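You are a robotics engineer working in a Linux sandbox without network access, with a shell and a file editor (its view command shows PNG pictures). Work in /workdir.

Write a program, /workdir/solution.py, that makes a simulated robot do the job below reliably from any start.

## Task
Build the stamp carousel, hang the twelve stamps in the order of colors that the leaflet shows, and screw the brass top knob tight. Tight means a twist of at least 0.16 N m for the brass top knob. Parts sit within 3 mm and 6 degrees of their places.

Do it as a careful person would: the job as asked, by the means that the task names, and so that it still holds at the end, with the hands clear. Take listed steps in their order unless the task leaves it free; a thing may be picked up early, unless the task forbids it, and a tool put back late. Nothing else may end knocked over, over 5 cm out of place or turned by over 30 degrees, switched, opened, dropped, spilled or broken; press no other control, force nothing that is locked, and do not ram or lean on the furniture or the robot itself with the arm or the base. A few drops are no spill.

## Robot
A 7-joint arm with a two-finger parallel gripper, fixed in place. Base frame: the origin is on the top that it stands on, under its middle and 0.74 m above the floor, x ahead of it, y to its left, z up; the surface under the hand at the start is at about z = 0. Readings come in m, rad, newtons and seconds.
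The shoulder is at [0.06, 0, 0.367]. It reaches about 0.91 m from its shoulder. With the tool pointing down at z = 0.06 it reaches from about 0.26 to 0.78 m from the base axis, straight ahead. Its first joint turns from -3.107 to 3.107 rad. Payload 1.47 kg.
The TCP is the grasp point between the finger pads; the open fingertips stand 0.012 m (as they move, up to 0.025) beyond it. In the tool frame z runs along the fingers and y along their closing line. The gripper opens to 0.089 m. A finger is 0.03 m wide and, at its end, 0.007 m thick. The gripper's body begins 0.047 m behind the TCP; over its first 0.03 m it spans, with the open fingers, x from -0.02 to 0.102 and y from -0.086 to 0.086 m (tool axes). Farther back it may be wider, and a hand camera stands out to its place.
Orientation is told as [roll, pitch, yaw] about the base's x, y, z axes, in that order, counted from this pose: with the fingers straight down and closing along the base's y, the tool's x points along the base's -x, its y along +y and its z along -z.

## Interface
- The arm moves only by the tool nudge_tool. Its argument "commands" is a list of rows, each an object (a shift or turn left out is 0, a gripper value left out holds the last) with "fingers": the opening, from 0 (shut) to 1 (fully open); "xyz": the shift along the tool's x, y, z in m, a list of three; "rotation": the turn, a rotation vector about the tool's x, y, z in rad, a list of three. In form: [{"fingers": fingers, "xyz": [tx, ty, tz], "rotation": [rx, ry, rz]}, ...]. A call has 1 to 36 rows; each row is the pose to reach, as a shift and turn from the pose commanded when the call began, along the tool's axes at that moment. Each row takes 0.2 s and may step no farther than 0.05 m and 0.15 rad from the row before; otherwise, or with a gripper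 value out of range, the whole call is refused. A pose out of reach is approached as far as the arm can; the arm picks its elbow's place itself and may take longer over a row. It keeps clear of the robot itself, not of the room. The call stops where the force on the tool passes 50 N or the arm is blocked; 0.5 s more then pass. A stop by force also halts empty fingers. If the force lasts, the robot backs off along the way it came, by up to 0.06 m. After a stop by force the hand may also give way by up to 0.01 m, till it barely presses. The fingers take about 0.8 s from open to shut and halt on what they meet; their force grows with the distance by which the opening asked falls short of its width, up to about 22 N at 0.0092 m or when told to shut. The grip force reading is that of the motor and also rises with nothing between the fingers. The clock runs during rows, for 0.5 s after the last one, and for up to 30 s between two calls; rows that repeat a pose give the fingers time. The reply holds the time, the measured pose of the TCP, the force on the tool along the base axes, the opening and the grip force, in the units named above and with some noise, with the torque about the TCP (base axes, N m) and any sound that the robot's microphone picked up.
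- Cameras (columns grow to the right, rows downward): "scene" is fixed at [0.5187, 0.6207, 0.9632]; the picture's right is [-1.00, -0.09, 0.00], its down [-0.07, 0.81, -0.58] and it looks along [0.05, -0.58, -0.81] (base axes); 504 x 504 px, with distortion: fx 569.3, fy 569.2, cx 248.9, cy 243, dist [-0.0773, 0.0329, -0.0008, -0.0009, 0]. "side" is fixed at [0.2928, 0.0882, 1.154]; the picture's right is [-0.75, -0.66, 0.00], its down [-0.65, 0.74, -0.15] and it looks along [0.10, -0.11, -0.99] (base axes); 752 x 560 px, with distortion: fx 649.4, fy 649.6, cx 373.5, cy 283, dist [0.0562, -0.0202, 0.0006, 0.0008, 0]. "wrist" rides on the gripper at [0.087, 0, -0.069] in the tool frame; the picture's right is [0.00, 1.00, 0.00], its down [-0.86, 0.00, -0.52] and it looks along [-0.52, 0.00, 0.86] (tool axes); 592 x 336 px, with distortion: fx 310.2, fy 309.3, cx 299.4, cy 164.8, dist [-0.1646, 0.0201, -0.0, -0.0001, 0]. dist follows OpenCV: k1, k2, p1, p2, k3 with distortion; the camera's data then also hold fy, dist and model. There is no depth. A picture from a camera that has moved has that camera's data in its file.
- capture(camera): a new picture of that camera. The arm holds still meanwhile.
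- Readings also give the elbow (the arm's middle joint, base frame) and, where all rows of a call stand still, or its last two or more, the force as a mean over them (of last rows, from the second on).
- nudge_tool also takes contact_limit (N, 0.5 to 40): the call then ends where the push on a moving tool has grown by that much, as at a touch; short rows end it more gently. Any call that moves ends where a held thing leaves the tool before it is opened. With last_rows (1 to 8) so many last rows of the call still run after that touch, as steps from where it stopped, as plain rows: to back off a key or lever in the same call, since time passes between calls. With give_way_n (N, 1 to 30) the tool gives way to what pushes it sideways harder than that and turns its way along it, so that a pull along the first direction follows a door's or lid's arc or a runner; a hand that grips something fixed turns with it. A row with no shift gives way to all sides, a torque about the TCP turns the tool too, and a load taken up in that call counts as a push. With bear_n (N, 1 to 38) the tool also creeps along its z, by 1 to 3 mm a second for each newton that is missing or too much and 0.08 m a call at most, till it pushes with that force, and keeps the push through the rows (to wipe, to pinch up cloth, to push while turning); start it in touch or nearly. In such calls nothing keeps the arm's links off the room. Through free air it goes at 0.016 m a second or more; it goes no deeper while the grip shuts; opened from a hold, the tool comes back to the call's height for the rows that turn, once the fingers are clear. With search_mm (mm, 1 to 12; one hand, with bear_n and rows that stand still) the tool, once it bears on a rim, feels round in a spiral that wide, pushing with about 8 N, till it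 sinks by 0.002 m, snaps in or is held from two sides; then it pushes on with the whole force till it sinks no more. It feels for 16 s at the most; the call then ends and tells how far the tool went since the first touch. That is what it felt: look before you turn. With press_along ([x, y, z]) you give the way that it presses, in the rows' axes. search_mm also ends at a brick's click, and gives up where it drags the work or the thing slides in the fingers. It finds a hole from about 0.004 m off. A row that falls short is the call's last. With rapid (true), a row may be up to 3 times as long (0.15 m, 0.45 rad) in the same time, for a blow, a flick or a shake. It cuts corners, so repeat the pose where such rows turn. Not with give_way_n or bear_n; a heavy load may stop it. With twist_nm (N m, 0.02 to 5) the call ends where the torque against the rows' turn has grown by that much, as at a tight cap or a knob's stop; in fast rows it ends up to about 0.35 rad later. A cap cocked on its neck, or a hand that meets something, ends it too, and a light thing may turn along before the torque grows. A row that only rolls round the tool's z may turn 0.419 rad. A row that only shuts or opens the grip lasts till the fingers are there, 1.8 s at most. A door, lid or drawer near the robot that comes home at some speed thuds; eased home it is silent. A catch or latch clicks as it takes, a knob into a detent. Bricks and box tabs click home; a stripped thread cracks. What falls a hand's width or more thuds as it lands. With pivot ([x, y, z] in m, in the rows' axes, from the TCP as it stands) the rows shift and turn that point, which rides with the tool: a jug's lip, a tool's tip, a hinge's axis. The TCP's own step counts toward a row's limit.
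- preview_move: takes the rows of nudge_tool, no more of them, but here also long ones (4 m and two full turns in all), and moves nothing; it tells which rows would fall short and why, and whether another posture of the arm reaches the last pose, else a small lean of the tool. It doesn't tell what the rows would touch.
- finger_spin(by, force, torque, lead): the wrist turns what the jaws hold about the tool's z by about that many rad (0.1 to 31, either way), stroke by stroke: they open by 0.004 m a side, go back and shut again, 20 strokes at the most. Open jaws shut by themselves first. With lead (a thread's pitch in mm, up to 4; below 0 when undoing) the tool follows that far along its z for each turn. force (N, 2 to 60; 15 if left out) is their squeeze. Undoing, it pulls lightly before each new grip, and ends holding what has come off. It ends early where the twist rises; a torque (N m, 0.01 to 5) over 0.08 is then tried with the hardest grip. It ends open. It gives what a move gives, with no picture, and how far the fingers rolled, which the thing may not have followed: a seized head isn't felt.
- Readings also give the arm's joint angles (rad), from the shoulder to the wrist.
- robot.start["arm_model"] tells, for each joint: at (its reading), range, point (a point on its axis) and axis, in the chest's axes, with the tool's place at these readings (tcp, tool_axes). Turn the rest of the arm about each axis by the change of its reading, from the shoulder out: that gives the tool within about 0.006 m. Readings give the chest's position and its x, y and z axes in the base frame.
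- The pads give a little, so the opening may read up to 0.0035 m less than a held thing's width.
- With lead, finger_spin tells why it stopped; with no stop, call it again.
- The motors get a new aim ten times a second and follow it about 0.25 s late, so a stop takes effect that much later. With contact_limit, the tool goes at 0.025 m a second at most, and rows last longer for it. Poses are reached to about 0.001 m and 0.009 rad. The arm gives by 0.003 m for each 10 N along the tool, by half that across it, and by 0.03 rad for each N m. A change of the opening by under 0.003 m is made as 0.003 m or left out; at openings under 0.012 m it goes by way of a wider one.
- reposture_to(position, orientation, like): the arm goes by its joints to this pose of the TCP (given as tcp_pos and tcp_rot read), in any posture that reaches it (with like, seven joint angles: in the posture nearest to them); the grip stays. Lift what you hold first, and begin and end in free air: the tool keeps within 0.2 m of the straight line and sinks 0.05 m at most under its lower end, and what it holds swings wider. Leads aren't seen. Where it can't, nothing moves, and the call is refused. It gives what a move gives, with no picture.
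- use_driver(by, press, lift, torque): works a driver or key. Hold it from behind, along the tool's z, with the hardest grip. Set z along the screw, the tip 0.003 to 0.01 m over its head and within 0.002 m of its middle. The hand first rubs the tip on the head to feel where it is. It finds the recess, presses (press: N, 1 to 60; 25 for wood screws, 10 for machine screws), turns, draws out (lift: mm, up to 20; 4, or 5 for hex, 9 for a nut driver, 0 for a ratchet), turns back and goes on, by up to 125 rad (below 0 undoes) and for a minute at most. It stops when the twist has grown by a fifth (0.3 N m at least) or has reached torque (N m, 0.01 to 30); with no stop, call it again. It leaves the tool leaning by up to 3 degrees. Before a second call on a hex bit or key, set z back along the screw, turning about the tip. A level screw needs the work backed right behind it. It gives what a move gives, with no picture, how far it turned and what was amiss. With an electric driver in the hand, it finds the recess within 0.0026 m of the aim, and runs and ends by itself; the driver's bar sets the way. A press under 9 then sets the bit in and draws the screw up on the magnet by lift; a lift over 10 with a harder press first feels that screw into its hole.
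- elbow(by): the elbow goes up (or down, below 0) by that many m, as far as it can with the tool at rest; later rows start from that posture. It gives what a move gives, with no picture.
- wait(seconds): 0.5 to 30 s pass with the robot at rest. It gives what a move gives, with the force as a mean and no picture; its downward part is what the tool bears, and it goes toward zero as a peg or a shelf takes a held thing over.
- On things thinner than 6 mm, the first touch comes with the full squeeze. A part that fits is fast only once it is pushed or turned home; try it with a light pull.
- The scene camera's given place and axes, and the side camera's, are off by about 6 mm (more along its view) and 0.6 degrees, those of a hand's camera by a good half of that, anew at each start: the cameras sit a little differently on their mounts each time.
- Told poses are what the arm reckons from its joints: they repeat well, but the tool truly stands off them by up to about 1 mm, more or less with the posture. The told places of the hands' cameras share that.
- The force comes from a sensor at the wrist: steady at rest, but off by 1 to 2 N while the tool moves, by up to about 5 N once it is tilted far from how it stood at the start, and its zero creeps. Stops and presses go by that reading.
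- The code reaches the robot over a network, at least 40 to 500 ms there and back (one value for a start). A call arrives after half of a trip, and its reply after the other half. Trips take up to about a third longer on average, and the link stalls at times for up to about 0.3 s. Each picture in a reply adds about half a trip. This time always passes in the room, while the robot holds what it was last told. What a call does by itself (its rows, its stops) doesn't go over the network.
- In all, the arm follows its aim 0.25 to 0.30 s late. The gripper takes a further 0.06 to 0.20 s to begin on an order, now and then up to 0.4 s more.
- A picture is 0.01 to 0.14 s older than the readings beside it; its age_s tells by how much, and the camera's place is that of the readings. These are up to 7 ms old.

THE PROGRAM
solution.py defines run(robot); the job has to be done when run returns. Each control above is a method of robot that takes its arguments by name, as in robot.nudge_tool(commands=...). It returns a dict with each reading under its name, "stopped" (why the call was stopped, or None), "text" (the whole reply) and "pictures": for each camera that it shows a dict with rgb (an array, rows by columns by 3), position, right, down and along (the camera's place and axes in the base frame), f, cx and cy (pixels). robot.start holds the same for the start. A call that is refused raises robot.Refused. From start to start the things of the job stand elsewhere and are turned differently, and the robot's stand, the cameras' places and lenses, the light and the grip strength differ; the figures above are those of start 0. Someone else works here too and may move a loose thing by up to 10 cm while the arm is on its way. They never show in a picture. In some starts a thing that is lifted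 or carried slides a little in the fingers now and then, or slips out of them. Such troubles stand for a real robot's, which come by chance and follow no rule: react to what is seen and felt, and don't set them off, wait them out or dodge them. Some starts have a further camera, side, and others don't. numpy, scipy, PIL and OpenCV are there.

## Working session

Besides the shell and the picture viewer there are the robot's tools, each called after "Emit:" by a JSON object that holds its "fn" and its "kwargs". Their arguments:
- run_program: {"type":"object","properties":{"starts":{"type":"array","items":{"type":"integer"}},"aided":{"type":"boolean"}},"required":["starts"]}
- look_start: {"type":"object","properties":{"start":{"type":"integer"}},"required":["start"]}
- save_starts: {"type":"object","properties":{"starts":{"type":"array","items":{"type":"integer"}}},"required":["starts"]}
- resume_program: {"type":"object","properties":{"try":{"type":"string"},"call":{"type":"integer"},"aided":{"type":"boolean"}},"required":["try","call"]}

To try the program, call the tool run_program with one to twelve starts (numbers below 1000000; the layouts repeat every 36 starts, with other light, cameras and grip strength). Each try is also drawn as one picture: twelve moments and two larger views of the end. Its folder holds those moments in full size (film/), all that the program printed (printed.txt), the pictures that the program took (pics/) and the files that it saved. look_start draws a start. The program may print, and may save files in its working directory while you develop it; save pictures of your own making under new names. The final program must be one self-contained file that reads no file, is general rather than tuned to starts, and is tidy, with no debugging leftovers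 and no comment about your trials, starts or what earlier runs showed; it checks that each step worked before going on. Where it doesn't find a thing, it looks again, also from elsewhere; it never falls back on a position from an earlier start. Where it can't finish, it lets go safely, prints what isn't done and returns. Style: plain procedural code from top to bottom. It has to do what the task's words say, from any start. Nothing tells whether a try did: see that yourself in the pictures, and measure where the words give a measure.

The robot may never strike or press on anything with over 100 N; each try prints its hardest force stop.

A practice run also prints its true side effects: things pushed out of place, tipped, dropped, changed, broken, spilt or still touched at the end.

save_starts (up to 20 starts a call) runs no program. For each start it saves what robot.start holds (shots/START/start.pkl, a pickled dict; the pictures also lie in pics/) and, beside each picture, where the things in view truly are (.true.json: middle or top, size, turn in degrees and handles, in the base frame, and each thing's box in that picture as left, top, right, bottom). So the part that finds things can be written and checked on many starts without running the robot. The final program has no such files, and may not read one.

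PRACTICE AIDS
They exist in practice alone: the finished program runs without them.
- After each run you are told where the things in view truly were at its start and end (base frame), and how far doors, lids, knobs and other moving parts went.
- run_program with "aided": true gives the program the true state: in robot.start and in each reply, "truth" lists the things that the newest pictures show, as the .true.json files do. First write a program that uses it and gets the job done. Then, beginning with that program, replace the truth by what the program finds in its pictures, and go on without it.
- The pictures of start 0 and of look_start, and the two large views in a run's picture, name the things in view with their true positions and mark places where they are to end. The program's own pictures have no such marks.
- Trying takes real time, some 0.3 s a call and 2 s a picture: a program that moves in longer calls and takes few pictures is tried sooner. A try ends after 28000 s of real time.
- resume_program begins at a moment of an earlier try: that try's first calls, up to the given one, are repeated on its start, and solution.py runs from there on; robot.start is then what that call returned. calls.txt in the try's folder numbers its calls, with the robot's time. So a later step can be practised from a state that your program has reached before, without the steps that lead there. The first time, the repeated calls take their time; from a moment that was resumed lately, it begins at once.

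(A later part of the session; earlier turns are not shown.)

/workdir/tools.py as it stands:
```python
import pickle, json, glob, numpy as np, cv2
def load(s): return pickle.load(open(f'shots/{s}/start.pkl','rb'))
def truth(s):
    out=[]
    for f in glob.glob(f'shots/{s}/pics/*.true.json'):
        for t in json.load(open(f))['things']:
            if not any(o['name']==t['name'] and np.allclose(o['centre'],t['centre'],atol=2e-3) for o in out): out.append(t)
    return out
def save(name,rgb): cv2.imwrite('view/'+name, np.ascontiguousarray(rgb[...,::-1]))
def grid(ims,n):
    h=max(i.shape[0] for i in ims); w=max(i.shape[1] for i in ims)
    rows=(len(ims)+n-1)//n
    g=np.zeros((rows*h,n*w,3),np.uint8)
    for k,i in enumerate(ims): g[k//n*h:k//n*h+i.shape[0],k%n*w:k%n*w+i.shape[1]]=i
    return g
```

View /workdir/view/scenes0.png

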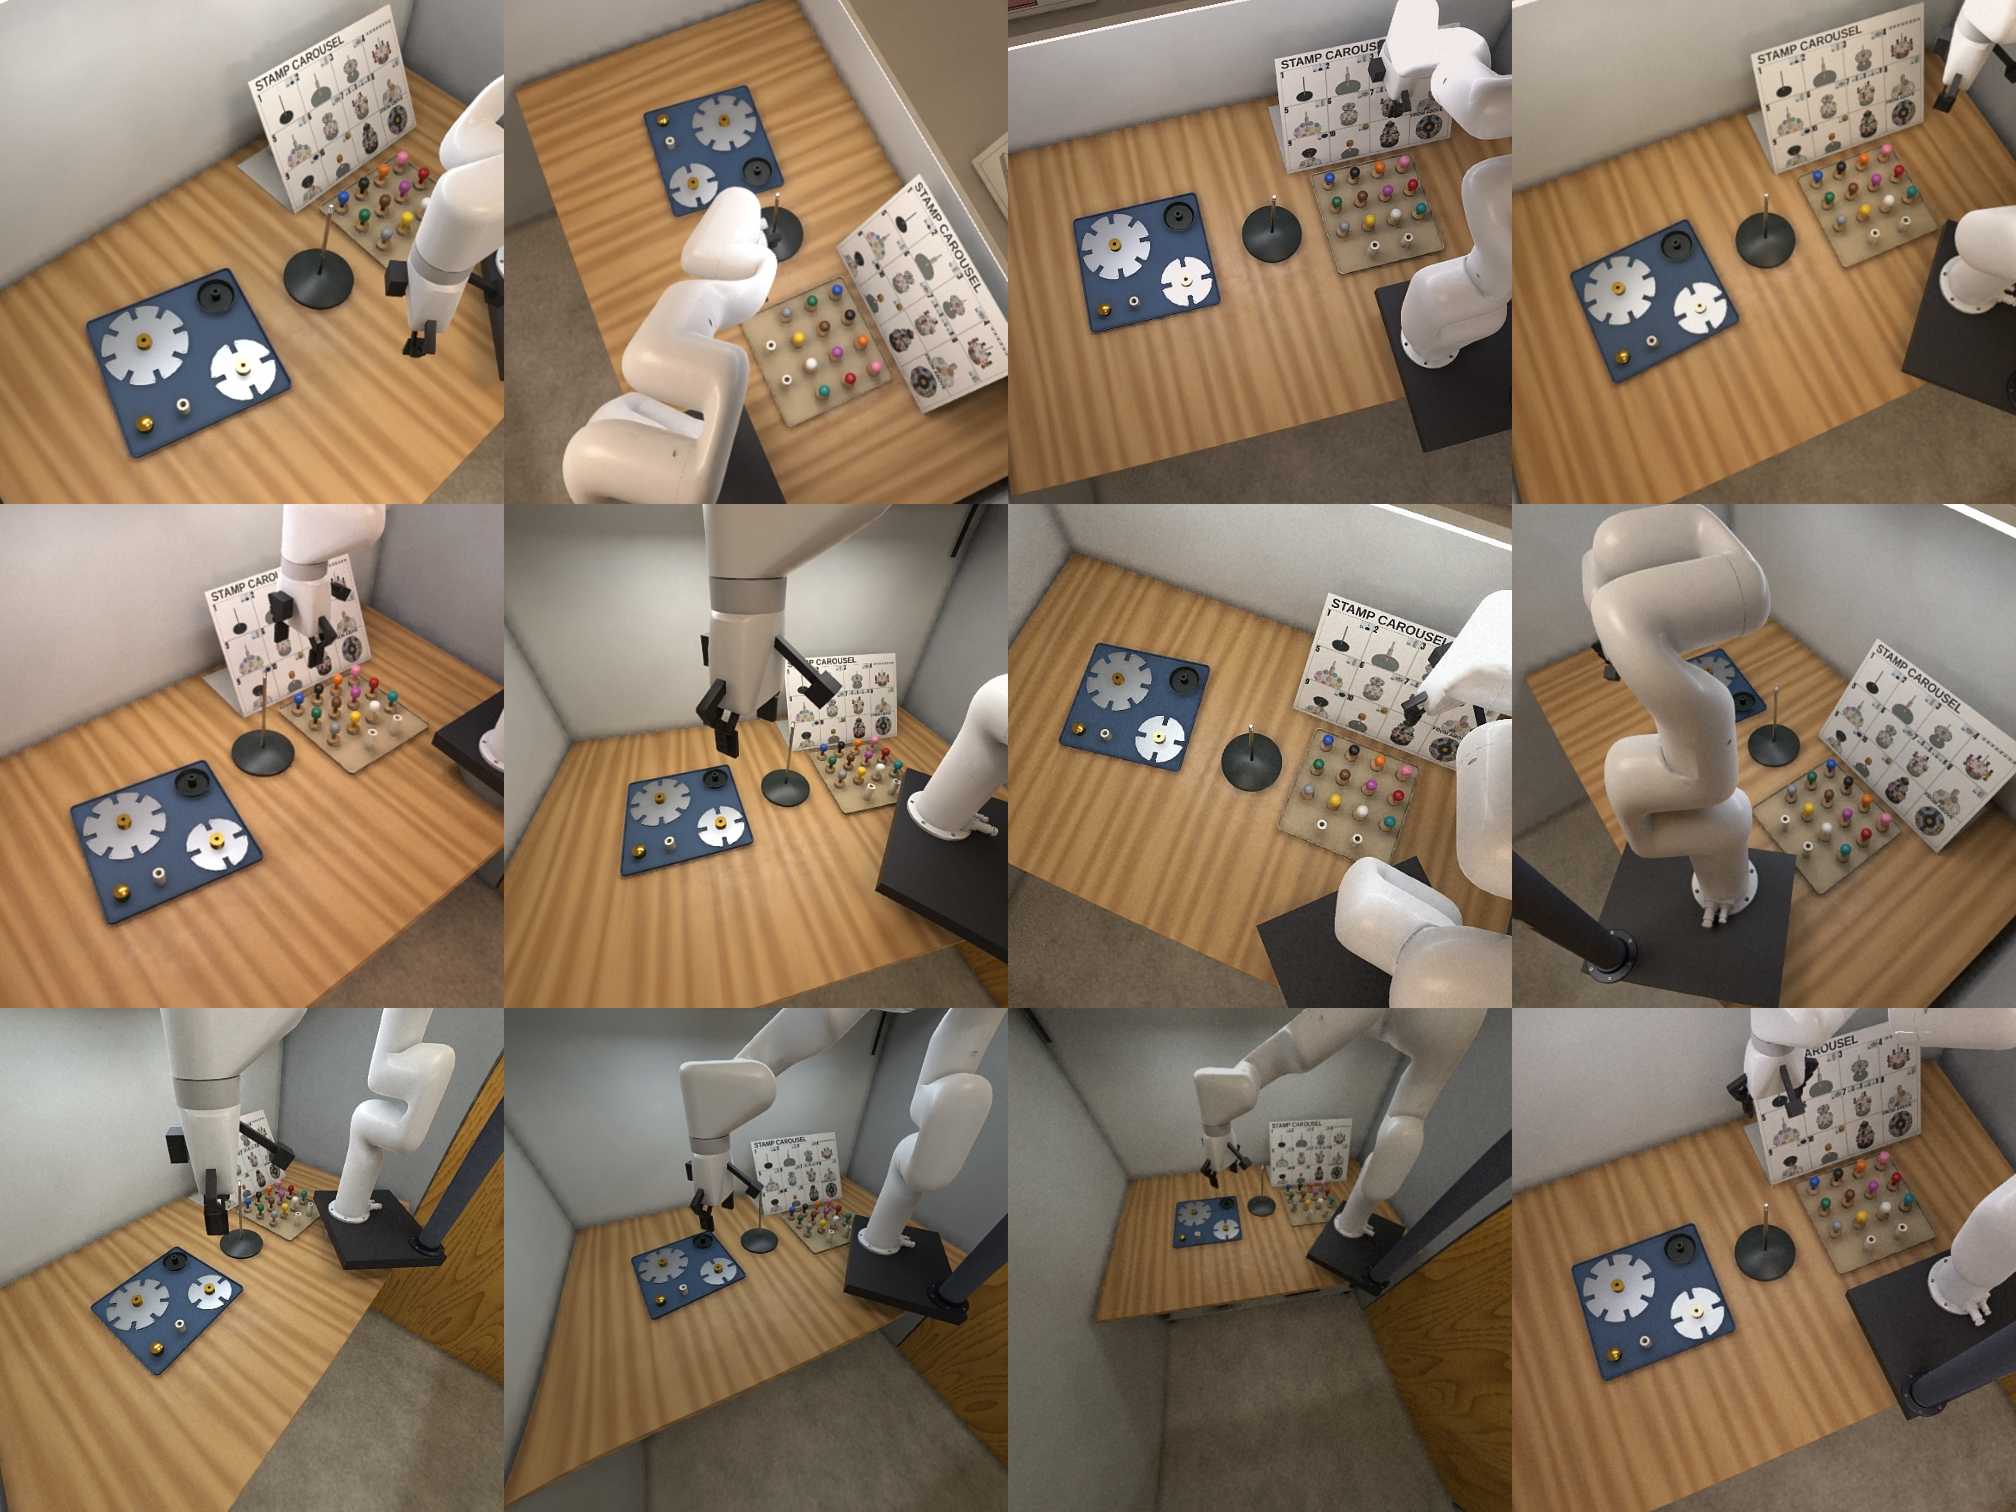

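```bash
cd /workdir; cat >> tools.py <<'E'
def K(p): return np.array([[p['f'],0,p['cx']],[0,p.get('fy',p['f']),p['cy']],[0,0,1.]])
def Rc(p):
    R=np.array([p['right'],p['down'],p['along']],float); u,_,v=np.linalg.svd(R); return u@v
def ray(p,uv):
    n=cv2.undistortPointsIter(np.array(uv,float).reshape(-1,1,2),K(p),np.array(p['dist'],float),None,None,(3,50,1e-9)).reshape(-1,2)
    d=np.c_[n,np.ones(len(n))]@Rc(p); return d/np.linalg.norm(d,axis=1)[:,None]
def proj(p,X):
    c=(np.array(X,float).reshape(-1,3)-p['position'])@Rc(p).T
    return cv2.projectPoints(c,np.zeros(3),np.zeros(3),K(p),np.array(p['dist'],float))[0].reshape(-1,2)
def onz(p,uv,z):
    d=ray(p,uv); o=np.array(p['position']); return o+d*((z-o[2])/d[:,2])[:,None]
def tri(obs):
    A=np.zeros((3,3));b=np.zeros(3)
    for p,uv in obs:
        d=ray(p,uv)[0];M=np.eye(3)-np.outer(d,d);A+=M;b+=M@np.array(p['position'])
    return np.linalg.solve(A,b)
def loadpic(base):
    p=json.load(open(base+'.json')); p={k:(np.array(v) if isinstance(v,list) else v) for k,v in p.items()}
    p['rgb']=cv2.imread(base+'.png')[...,::-1].copy(); return p
def zoom(rgb,box,k): 
    x0,y0,x1,y1=box; return cv2.resize(rgb[y0:y1,x0:x1],None,fx=k,fy=k,interpolation=cv2.INTER_CUBIC)
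E
python3 -c "
from tools import *
np.set_printoptions(precision=4,suppress=True)
d=load(0);a=d['pictures']['scene'];b=d['pictures']['side']
for n,u,v in [('TL',(249,82),(369,52)),('TR',(390,5),(657,26)),('BL',(293,212),(375,205))]:
    print(n,tri([(a,u),(b,v)]))
for n,u,v in [('knob',(145,423),(93,319)),('short',(183,403),(130,326)),('dish',(215,293),(235,240)),('rodtop',(331,207),(334,266))]:
    print(n,tri([(a,u),(b,v)]))
save('z.png',zoom(b['rgb'],(360,10,670,220),5))
"
```

```text
TL [ 0.6024 -0.2613  0.2667]
TR [ 0.3138 -0.5658  0.2615]
BL [ 0.4953 -0.1503  0.0152]
knob [0.7253 0.3277 0.0197]
short [0.6645 0.2923 0.0339]
dish [0.6385 0.0637 0.017 ]
rodtop [0.44   0.0025 0.225 ]
```

View /workdir/view/z.png

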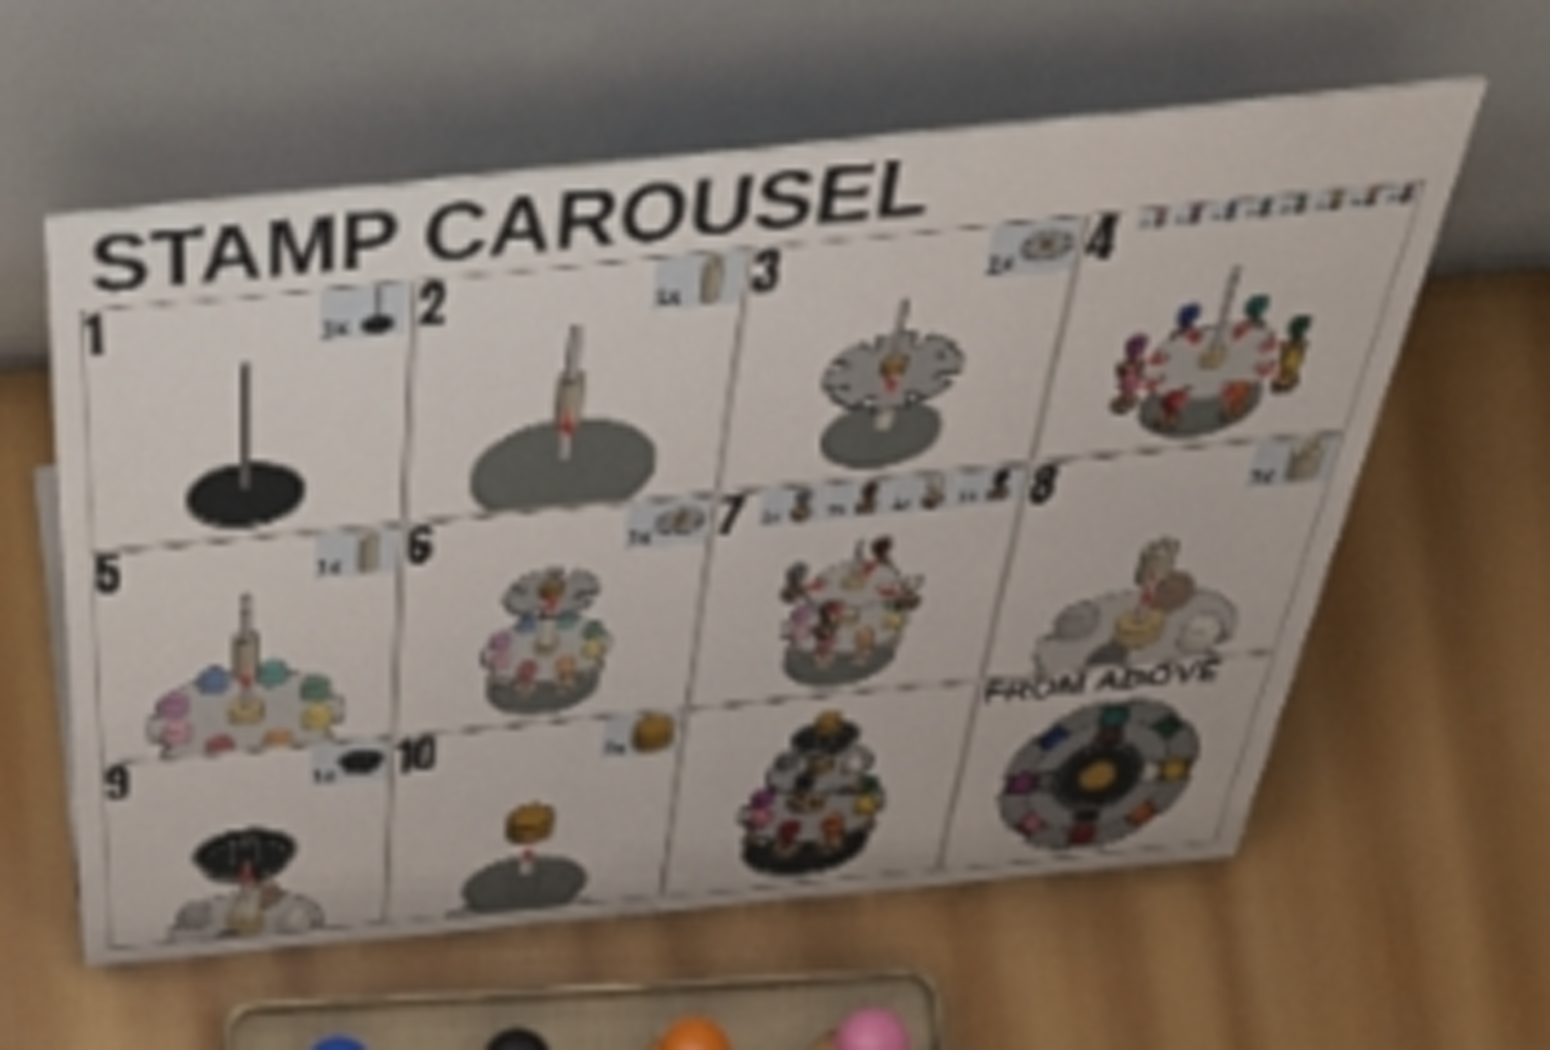

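```bash
cd /workdir; cat >> tools.py <<'E'
def rotz(a): c,s=np.cos(a),np.sin(a); return np.array([[c,-s,0],[s,c,0],[0,0,1.]])
def trayframe(T):
    g={t['name']:np.array(t['centre']) for t in T}
    o=(g['brown stamp']+g['purple stamp'])/2; o[2]=0
    ex=(g['pink stamp']-g['blue stamp'])+(g['red stamp']-g['green stamp']); a=np.arctan2(ex[1],ex[0])
    return o,a
def warp(p,o,ex,ey,w,h):
    u,v=np.meshgrid(np.arange(w),np.arange(h))
    X=o+u.reshape(-1,1)*ex+v.reshape(-1,1)*ey
    uv=proj(p,X).reshape(h,w,2).astype(np.float32)
    return cv2.remap(p['rgb'],uv[...,0],uv[...,1],cv2.INTER_CUBIC)
E
python3 -c "
from tools import *
np.set_printoptions(precision=3,suppress=True,linewidth=200)
o,a=trayframe(truth(0));R=rotz(a)
TL,TR,BL=[R.T@(np.array(x)-o) for x in ([ 0.6024,-0.2613,0.2667],[0.3138,-0.5658,0.2615],[0.4953,-0.1503,0.0152])]
print(TL,TR,BL,np.linalg.norm(TL-TR),np.linalg.norm(TL-BL))
for t in truth(0): print(t['name'],R.T@(t['centre']-o))
ims=[]
for s in list(range(38))+[72,73]:
    T=truth(s);o,a=trayframe(T);R=rotz(a);d=load(s)
    g={t['name']:t for t in T}
    print(s,round(np.degrees(a),1),'robot',R.T@(np.array([.06,0,0])-o),'stand',R.T@(g['carousel stand']['centre']-o),'large',R.T@(g['large stamp rack']['centre']-o), 'r',np.hypot(*(np.array(g['large stamp rack']['centre'][:2])-[.06,0])).round(3), 'rs',np.hypot(*(np.array(g['carousel stand']['centre'][:2])-[.06,0])).round(3))
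    p=d['pictures'].get('side',d['pictures']['scene'])
    ex=(TR-TL)/420;ey=(BL-TL)/297
    ims.append(warp(p,o+R@(TL-30*ex-20*ey),R@ex,R@ey,480,340))
save('l0.png',grid(ims[:20],4));save('l1.png',grid(ims[20:],4))
"
```

```text
[-0.185  0.262  0.267] [0.234 0.279 0.262] [-0.186  0.108  0.015] 0.4195679325210639 0.2950316254234451
carousel stand [-0.25  -0.036  0.115]
long sleeve [-0.04  -0.124  0.029]
large stamp rack [-0.597  0.059  0.014]
red stamp [0.094 0.    0.032]
orange stamp [0.031 0.062 0.032]
yellow stamp [-0.031 -0.062  0.032]
green stamp [-0.093  0.001  0.032]
teal stamp [ 0.093 -0.062  0.032]
blue stamp [-0.093  0.062  0.032]
purple stamp [0.031 0.    0.032]
pink stamp [0.093 0.062 0.032]
long sleeve [ 0.04  -0.124  0.029]
small stamp rack [-0.487 -0.093  0.014]
black stamp [-0.03   0.062  0.032]
white stamp [ 0.032 -0.062  0.032]
brown stamp [-0.031 -0.     0.032]
0 -135.8 robot [ 0.021 -0.303  0.   ] stand [-0.25  -0.036  0.115] large [-0.597  0.059  0.014] r 0.717 rs 0.381
1 -179.7 robot [ 0.099 -0.359  0.   ] stand [-0.285 -0.004  0.115] large [-0.608  0.008  0.014] r 0.797 rs 0.523
2 180.0 robot [ 0.    -0.361  0.   ] stand [-0.254 -0.026  0.115] large [-0.615  0.031  0.014] r 0.729 rs 0.42
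3 -135.2 robot [ 0.069 -0.318  0.   ] stand [-0.265 -0.025  0.115] large [-0.614 -0.01   0.014] r 0.749 rs 0.444
4 180.0 robot [ 0.1   -0.361  0.   ] stand [-0.24   0.005  0.115] large [-0.578  0.007  0.014] r 0.771 rs 0.5
5 -135.1 robot [ 0.018 -0.268  0.   ] stand [-0.248 -0.034  0.115] large [-0.597 -0.013  0.014] r 0.666 rs 0.355
6 -135.1 robot [ 0.118 -0.268  0.   ] stand [-0.238 -0.04   0.115] large [-0.619  0.025  0.014] r 0.793 rs 0.422
7 -134.9 robot [ 0.017 -0.319  0.   ] stand [-0.249  0.005  0.115] large [-0.581  0.006  0.014] r 0.68 rs 0.419
8 -135.1 robot [ 0.018 -0.268  0.   ] stand [-0.241 -0.047  0.115] large [-0.595 -0.012  0.014] r 0.664 rs 0.341
9 -135.1 robot [ 0.018 -0.268  0.   ] stand [-0.275 -0.016  0.115] large [-0.621 -0.011  0.014] r 0.689 rs 0.386
10 -134.8 robot [ 0.067 -0.269  0.   ] stand [-0.24  -0.004  0.115] large [-0.565 -0.001  0.014] r 0.686 rs 0.405
11 -90.0 robot [ 0.06  -0.301  0.   ] stand [-0.262 -0.044  0.115] large [-0.597  0.     0.014] r 0.723 rs 0.412
12 -90.0 robot [ 0.16  -0.301  0.   ] stand [-0.264 -0.051  0.115] large [-0.575  0.001  0.014] r 0.795 rs 0.492
13 -134.9 robot [ 0.117 -0.318  0.   ] stand [-0.267 -0.018  0.115] large [-0.609  0.039  0.014] r 0.809 rs 0.488
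14 -134.8 robot [ 0.067 -0.269  0.   ] stand [-0.253 -0.041  0.115] large [-0.58   0.018  0.014] r 0.708 rs 0.393
15 -135.2 robot [ 0.069 -0.318  0.   ] stand [-0.269 -0.031  0.115] large [-0.578  0.015  0.014] r 0.728 rs 0.443
16 -134.9 robot [ 0.117 -0.318  0.   ] stand [-0.252 -0.012  0.115] large [-0.618 -0.007  0.014] r 0.798 rs 0.479
17 -134.9 robot [ 0.117 -0.318  0.   ] stand [-0.273 -0.022  0.115] large [-0.625  0.029  0.014] r 0.819 rs 0.49
18 -90.0 robot [ 0.16  -0.301  0.   ] stand [-0.269 -0.048  0.115] large [-0.579  0.013  0.014] r 0.803 rs 0.498
19 180.0 robot [ 0.1   -0.361  0.   ] stand [-0.263 -0.012  0.115] large [-0.63   0.023  0.014] r 0.825 rs 0.504
20 -134.8 robot [ 0.067 -0.269  0.   ] stand [-0.269 -0.008  0.115] large [-0.61  -0.003  0.014] r 0.727 rs 0.426
21 -135.2 robot [ 0.069 -0.318  0.   ] stand [-0.241 -0.035  0.115] large [-0.629 -0.025  0.014] r 0.757 rs 0.42
22 180.0 robot [ 0.1   -0.361  0.   ] stand [-0.256 -0.022  0.115] large [-0.614 -0.015  0.014] r 0.793 rs 0.492
23 -135.1 robot [ 0.118 -0.268  0.   ] stand [-0.279 -0.039  0.115] large [-0.612  0.019  0.014] r 0.785 rs 0.458
24 -135.1 robot [ 0.018 -0.268  0.   ] stand [-0.251 -0.051  0.115] large [-0.589  0.016  0.014] r 0.671 rs 0.346
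25 -135.2 robot [ 0.077 -0.268  0.   ] stand [-0.235  0.002  0.115] large [-0.552  0.01   0.014] r 0.688 rs 0.412
26 -134.8 robot [ 0.067 -0.269  0.   ] stand [-0.238 -0.037  0.115] large [-0.623 -0.012  0.014] r 0.736 rs 0.384
27 -135.1 robot [ 0.168 -0.268  0.   ] stand [-0.246 -0.006  0.115] large [-0.606  0.01   0.014] r 0.822 rs 0.49
28 -135.2 robot [ 0.069 -0.318  0.   ] stand [-0.267 -0.028  0.115] large [-0.608 -0.008  0.014] r 0.744 rs 0.444
29 -134.8 robot [ 0.067 -0.269  0.   ] stand [-0.271 -0.049  0.115] large [-0.596  0.024  0.014] r 0.725 rs 0.403
30 180.0 robot [ 0.1   -0.361  0.   ] stand [-0.237 -0.     0.115] large [-0.59   0.032  0.014] r 0.794 rs 0.494
31 -134.9 robot [ 0.117 -0.318  0.   ] stand [-0.262  0.001  0.115] large [-0.58   0.02   0.014] r 0.775 rs 0.496
32 -134.9 robot [ 0.017 -0.319  0.   ] stand [-0.231 -0.011  0.115] large [-0.606 -0.021  0.014] r 0.691 rs 0.395
33 -134.9 robot [ 0.117 -0.318  0.   ] stand [-0.235 -0.002  0.115] large [-0.616  0.029  0.014] r 0.811 rs 0.473
34 -135.0 robot [ 0.168 -0.319  0.   ] stand [-0.245 -0.005  0.115] large [-0.574  0.016  0.014] r 0.814 rs 0.519
35 -135.1 robot [ 0.018 -0.268  0.   ] stand [-0.244 -0.008  0.115] large [-0.581 -0.011  0.014] r 0.652 rs 0.369
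36 -135.8 robot [ 0.021 -0.303  0.   ] stand [-0.25  -0.036  0.115] large [-0.597  0.059  0.014] r 0.717 rs 0.381
37 -179.4 robot [ 0.097 -0.36   0.   ] stand [-0.285 -0.002  0.115] large [-0.609  0.01   0.014] r 0.797 rs 0.523
72 -135.8 robot [ 0.021 -0.303  0.   ] stand [-0.25  -0.036  0.115] large [-0.597  0.059  0.014] r 0.717 rs 0.381
73 -179.4 robot [ 0.097 -0.36   0.   ] stand [-0.285 -0.002  0.115] large [-0.609  0.01   0.014] r 0.797 rs 0.523
```

View /workdir/view/l0.png

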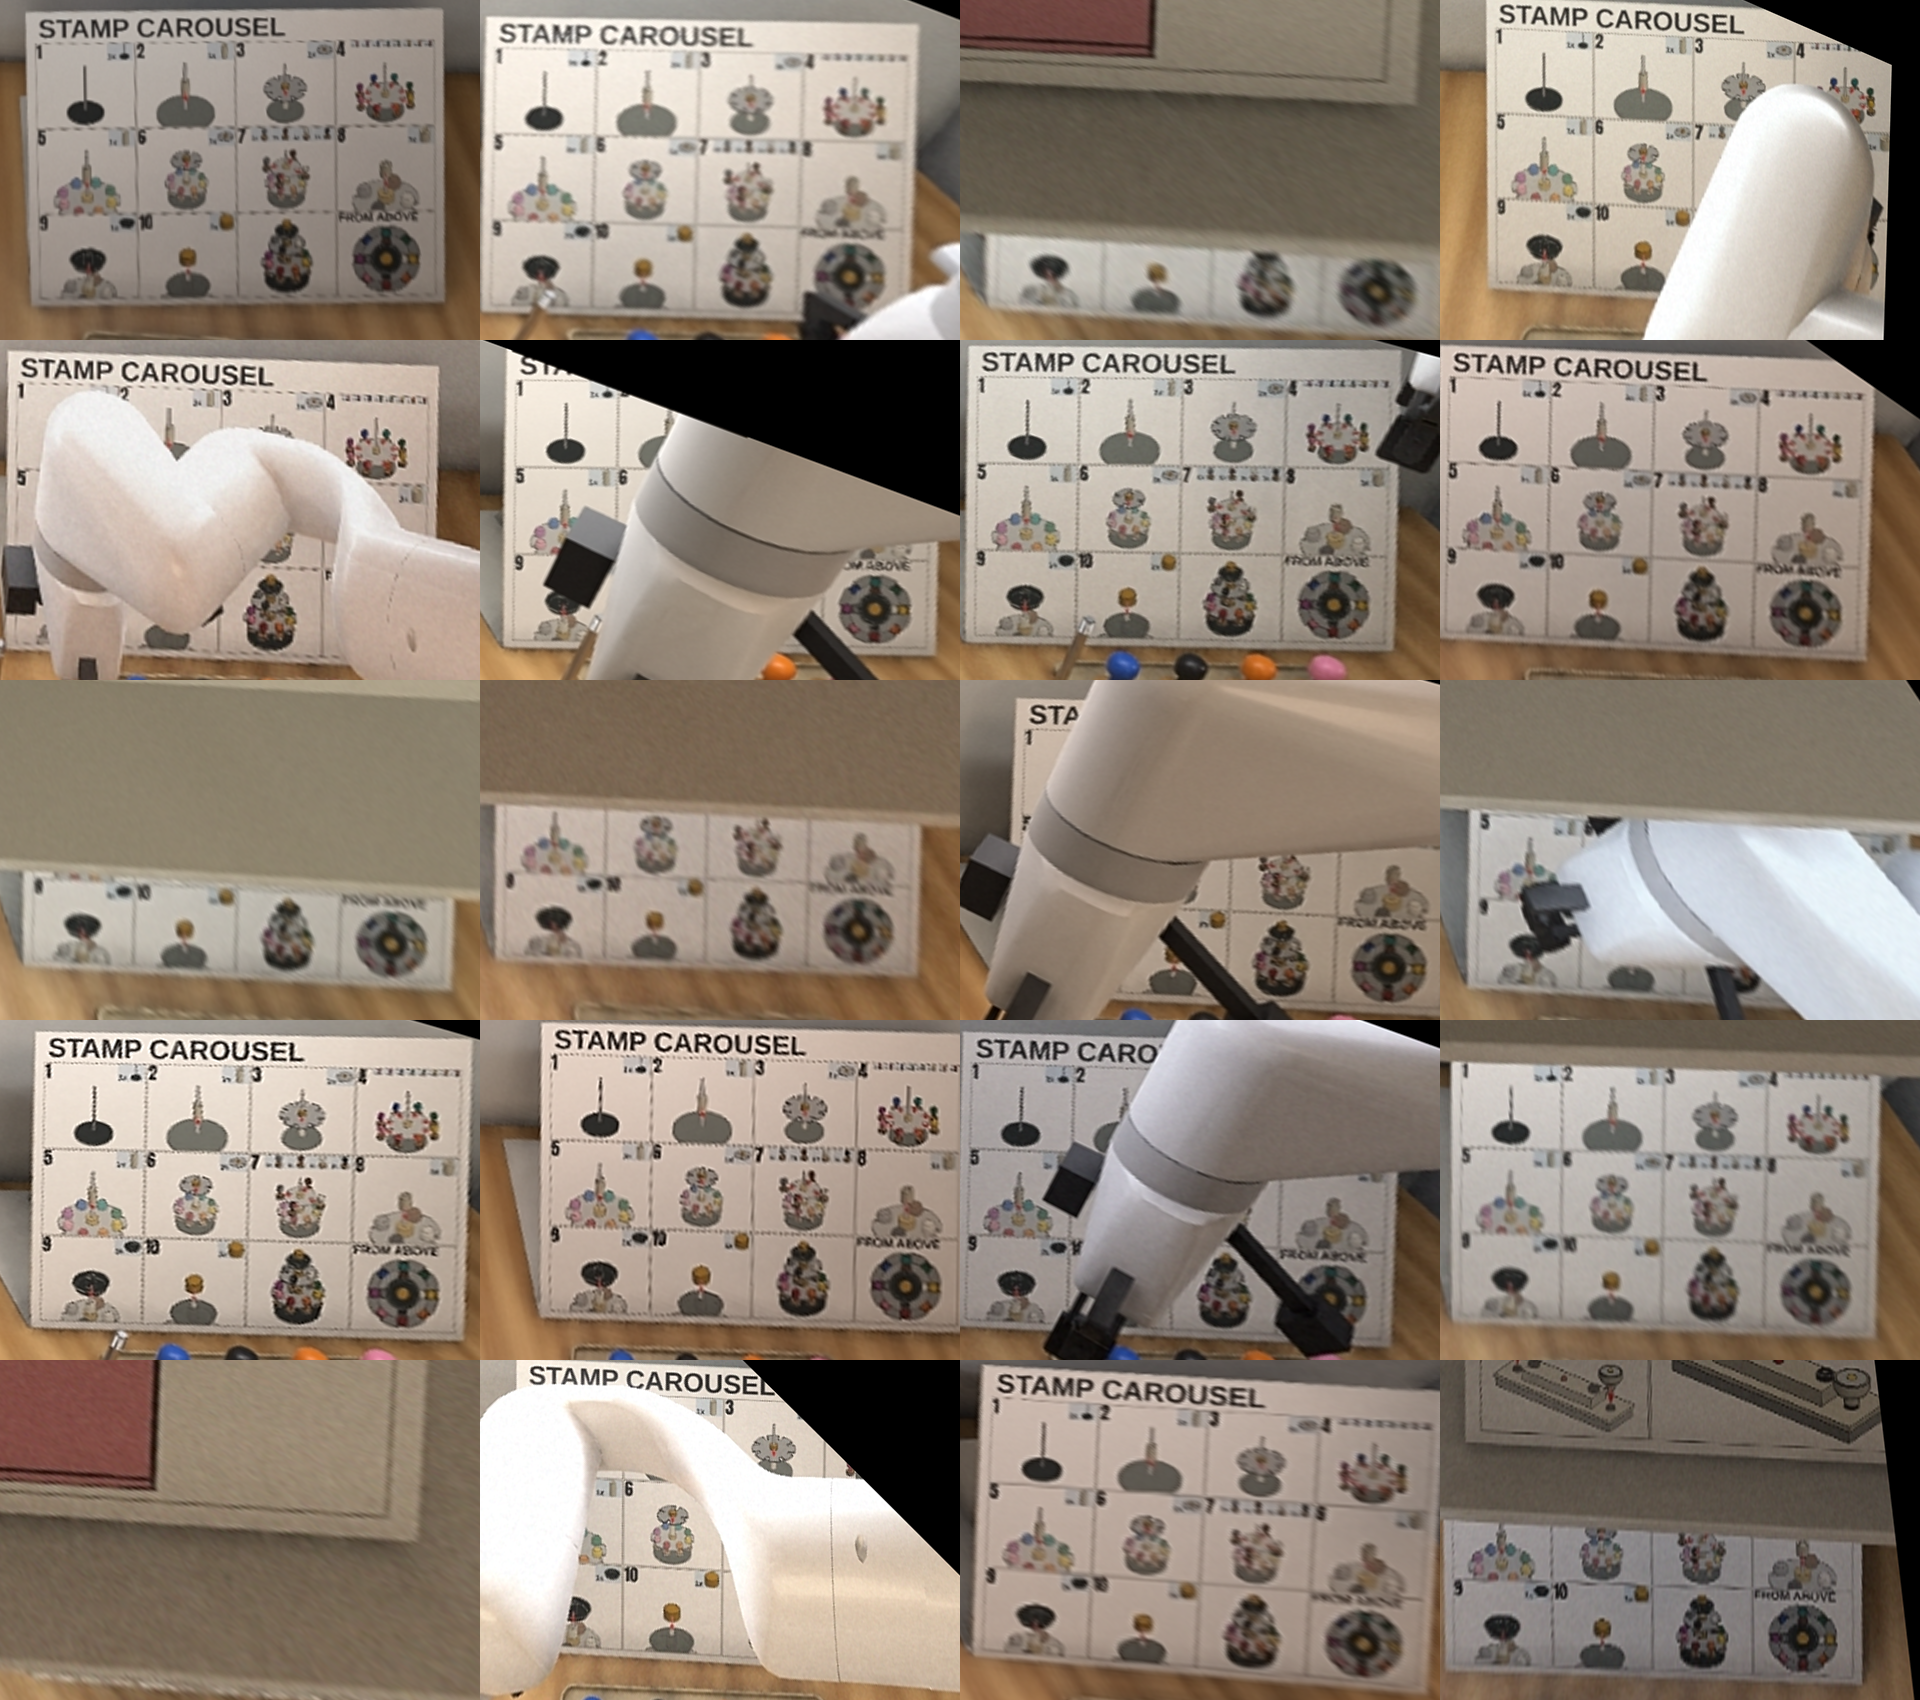

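```bash
cd /workdir; mkdir -p dev; cat > dev/base.py <<'E'
import numpy as np, cv2, pickle
from scipy.spatial.transform import Rotation as Rot
np.set_printoptions(precision=4,suppress=True,linewidth=200)
R0=np.diag([-1.,1,-1])
S={}
def rz(a): return Rot.from_rotvec([0,0,a]).as_matrix()
def ori(yaw,lean=0.):
    return rz(yaw)@Rot.from_rotvec([0,-lean,0]).as_matrix()@R0
def note(r):
    S['r']=r; S['P']=np.array(r['tcp_pos']); S['R']=Rot.from_euler('xyz',r['tcp_rot']).as_matrix()@R0
    return r
def go(robot,P,R=None,f=None,step=0.03,astep=0.12,**kw):
    R=S['R'] if R is None else R
    while True:
        d=S['R'].T@(np.array(P)-S['P']); w=Rot.from_matrix(S['R'].T@R).as_rotvec()
        n=max(1,int(np.ceil(max(np.linalg.norm(d)/step,np.linalg.norm(w)/astep))))
        rows=[dict(xyz=list(map(float,d*k/n)),rotation=list(map(float,w*k/n))) for k in range(1,min(n,36)+1)]
        if f is not None:
            for r in rows: r['fingers']=f
        r=note(robot.nudge_tool(commands=rows,**kw))
        if n<=36 or r['stopped']: break
    print('go',np.array(P),'err',S['P']-P,Rot.from_matrix(S['R']@R.T).as_rotvec(),'F',r['contact_force'],'w',r['gripper_width'],'t',r['time'],r['stopped'],list(r['pictures']),'q',r['joint angles'])
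    return r
def snap(robot,name,cam='wrist'):
    r=robot.capture(camera=cam); p=r['pictures'][cam]
    p=dict(p); p['P']=S['P']; p['R']=S['R']; p['w']=S['r']['gripper_width']
    pickle.dump(p,open(name+'.pkl','wb'))
    return p
E
cat dev/base.py > solution.py; cat >> solution.py <<'E'
def run(robot):
    note(robot.start)
    a=np.radians(-135.8); T=rz(a); o=np.array([0.287,-0.2025,0])
    W=lambda x,y,z:o+T@np.array([x,y,z])
    yaw=a+np.pi/2
    r=go(robot,S['P']+[0,0,0.1]); print(r['text']); print(r.keys())
    go(robot,W(0,0.0,0.35),ori(yaw)); snap(robot,'tray_high')
    TL=np.array([-0.185,0.265,0.267]); ex=np.array([1.,0.02,0]); ey=np.array([0,-0.52,-0.853]); n=np.array([0,-0.853,0.52])
    R=ori(yaw,np.radians(22))
    for name,u,v,dist in [('all',0.21,0.17,0.30),('p4',0.33,0.085,0.17),('p7',0.26,0.16,0.17),('p12',0.33,0.23,0.19),('p9',0.1,0.23,0.19),('p2',0.1,0.10,0.17)]:
        cam=TL+ex*u+ey*v+n*dist
        P=W(*cam)-R@np.array([0.087,0,-0.069])
        go(robot,P,R); snap(robot,name)
    go(robot,W(0,-0.03,0.30),ori(yaw))
    go(robot,W(0,-0.02,0.16),ori(yaw)); snap(robot,'tray')
    go(robot,W(0,-0.02,0.35),ori(yaw))
    go(robot,[0.441,-0.002,0.33],ori(0)); snap(robot,'stand')
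    go(robot,[0.441,-0.002,0.27],ori(0)); r=snap(robot,'rod')
    go(robot,[0.441,-0.002,0.33],ori(0))
    go(robot,[0.60,0.2,0.30],ori(0.3)); snap(robot,'mat')
    go(robot,[0.571,0.204,0.09],ori(0.3)); snap(robot,'small')
    go(robot,[0.638,0.064,0.09],ori(0.1)); snap(robot,'dish')
    go(robot,[0.665,0.292,0.09],ori(0.4)); snap(robot,'short')
    go(robot,[0.70,0.315,0.06],ori(0.4,0.3)); snap(robot,'knob')
    go(robot,[0.73,0.17,0.09],ori(0.25,0.3)); snap(robot,'large')
    r=robot.capture(camera='scene'); print(r['text'])
E
```

```text
(no output)
```

Emit:
{"fn": "run_program", "kwargs": {"starts": [0], "aided": true}}

```text
start 0: the program ran to its end; ended at 43 s after 37 calls; force stops 0; side effects: none; picture: runs/003_start0/film.png
truly, at the start (base frame, m): carousel stand middle [0.441, -0.002, 0.115], turned -99.0 degrees; long sleeve middle [0.229, -0.086, 0.029], turned -136.0 degrees; large stamp rack middle [0.756, 0.172, 0.014], turned -149.0 degrees; red stamp middle [0.22, -0.268, 0.032], turned -136.0 degrees; orange stamp middle [0.308, -0.269, 0.032], turned -136.0 degrees; yellow stamp middle [0.266, -0.137, 0.032], turned -136.0 degrees; green stamp middle [0.354, -0.138, 0.032], turned -136.0 degrees; teal stamp middle [0.177, -0.223, 0.032], turned -136.0 degrees; blue stamp middle [0.397, -0.182, 0.032], turned -136.0 degrees; purple stamp middle [0.265, -0.224, 0.032], turned -136.0 degrees; pink stamp middle [0.264, -0.312, 0.032], turned -136.0 degrees; long sleeve middle [0.172, -0.142, 0.029], turned -136.0 degrees; small stamp rack middle [0.571, 0.204, 0.014], turned -149.0 degrees; black stamp middle [0.352, -0.226, 0.032], turned -136.0 degrees; white stamp middle [0.221, -0.18, 0.032], turned -136.0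 degrees; brown stamp middle [0.309, -0.181, 0.032], turned -136.0 degrees
truly, at the end (base frame, m): carousel stand middle [0.441, -0.002, 0.115], turned -99.0 degrees; long sleeve middle [0.229, -0.086, 0.029], turned -136.0 degrees; large stamp rack middle [0.756, 0.172, 0.014], turned -149.0 degrees; red stamp middle [0.22, -0.268, 0.032], turned -136.0 degrees; orange stamp middle [0.308, -0.269, 0.032], turned -136.0 degrees; yellow stamp middle [0.266, -0.137, 0.032], turned -136.0 degrees; green stamp middle [0.354, -0.138, 0.032], turned -136.0 degrees; teal stamp middle [0.177, -0.223, 0.032], turned -136.0 degrees; blue stamp middle [0.397, -0.182, 0.032], turned -136.0 degrees; purple stamp middle [0.265, -0.224, 0.032], turned -136.0 degrees; pink stamp middle [0.264, -0.312, 0.032], turned -136.0 degrees; long sleeve middle [0.172, -0.142, 0.029], turned -136.0 degrees; small stamp rack middle [0.571, 0.204, 0.014], turned -149.0 degrees; black stamp middle [0.352, -0.226, 0.032], turned -136.0 degrees; white stamp middle [0.221, -0.18, 0.032], turned -136.0 degrees; brown stamp middle [0.309, -0.181, 0.032], turned -136.0 degrees
go [ 0.412  -0.2091  0.1382] err [-0.0001  0.0006 -0.0006] [-0.0027 -0.0001  0.0006] F [-0.3, -0.2, 0.0] w 0.0888 t 14.4 None [] q [1.157, -0.545, -1.815, 2.59, -1.641, 0.525, -1.616]
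go [ 0.471  -0.2698  0.2387] err [-0.0005 -0.0011  0.0004] [0.0014 0.0014 0.0024] F [-0.1, -0.4, -0.3] w 0.0888 t 16.2 None [] q [1.058, -0.588, -1.581, 2.349, -1.173, 0.705, -2.077]
go [ 0.2661 -0.181   0.3   ] err [-0.0001  0.0003 -0.0003] [ 0.0013 -0.0057 -0.0016] F [0.3, 0.0, -0.2] w 0.0888 t 18.6 None [] q [0.333, -1.087, -0.843, 2.651, -0.728, 1.431, -2.37]
go [ 0.2731 -0.1882  0.16  ] err [-0.0006  0.0003  0.0006] [-0.0006  0.0064 -0.0056] F [0.0, 0.1, 0.3] w 0.0888 t 20.2 None [] q [0.456, -0.871, -1.332, 2.8, -1.093, 0.998, -2.279]
go [ 0.2731 -0.1882  0.35  ] err [ 0.0003  0.0001 -0.0004] [ 0.0035 -0.0007  0.0054] F [0.0, 0.0, -0.2] w 0.0888 t 22.5 None [] q [0.377, -1.042, -0.773, 2.503, -0.644, 1.534, -2.4]
go [ 0.441 -0.002  0.33 ] err [ 0.0005 -0.0005 -0.0002] [-0.005  0.002 -0.003] F [-0.1, 0.3, -0.2] w 0.0888 t 24.9 None [] q [1.114, -0.56, -0.963, 2.309, -0.49, 1.22, -2.726]
go [ 0.441 -0.002  0.27 ] err [ 0.0001 -0.0006 -0.0004] [ 0.003 -0.    -0.004] F [0.0, -0.1, 0.2] w 0.0888 t 26.1 None [] q [1.148, -0.494, -1.086, 2.426, -0.508, 1.023, -2.74]
go [ 0.441 -0.002  0.33 ] err [-0.0009  0.0011  0.0004] [ 0.005 -0.003  0.007] F [0.2, 0.2, 0.0] w 0.0888 t 27.5 None [] q [1.115, -0.578, -0.962, 2.316, -0.492, 1.22, -2.73]
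go [0.6 0.2 0.3] err [ 0.0009 -0.0022 -0.0004] [-0.0025  0.0013 -0.003 ] F [0.1, 0.0, 0.4] w 0.0888 t 30.7 None [] q [2.676, -0.639, -2.059, 1.595, -0.585, 1.269, -2.724]
go [0.571 0.204 0.09 ] err [-0.0006  0.0003 -0.0007] [-0.0028  0.0023 -0.001 ] F [0.0, 0.3, 0.2] w 0.0888 t 33.0 None [] q [2.765, -0.888, -2.285, 1.841, -0.892, 0.857, -2.501]
go [0.638 0.064 0.09 ] err [0.001  0.0015 0.0006] [-0.0008 -0.0021  0.001 ] F [0.0, -0.1, 0.1] w 0.0888 t 35.8 None [] q [2.597, -0.925, -2.349, 1.702, -0.827, 0.881, -2.635]
go [0.665 0.292 0.09 ] err [-0.0008  0.     -0.0001] [ 0.0026 -0.0011  0.001 ] F [0.0, -0.3, 0.0] w 0.0888 t 38.4 None [] q [3.067, -1.262, -2.182, 1.159, -1.004, 1.182, -2.672]
go [0.7   0.315 0.06 ] err [ 0.0001 -0.0006  0.    ] [-0.0047  0.0013 -0.0012] F [-0.1, -0.2, -0.1] w 0.0888 t 40.5 None [] q [3.039, -1.292, -2.257, 1.271, -1.243, 0.799, -2.492]
go [0.73 0.17 0.09] err [0.0003 0.0005 0.0002] [ 0.0047 -0.0029  0.0012] F [-0.4, 0.1, 0.0] w 0.0888 t 42.5 None [] q [2.735, -1.192, -2.217, 1.436, -1.236, 0.782, -2.515]
taken
```

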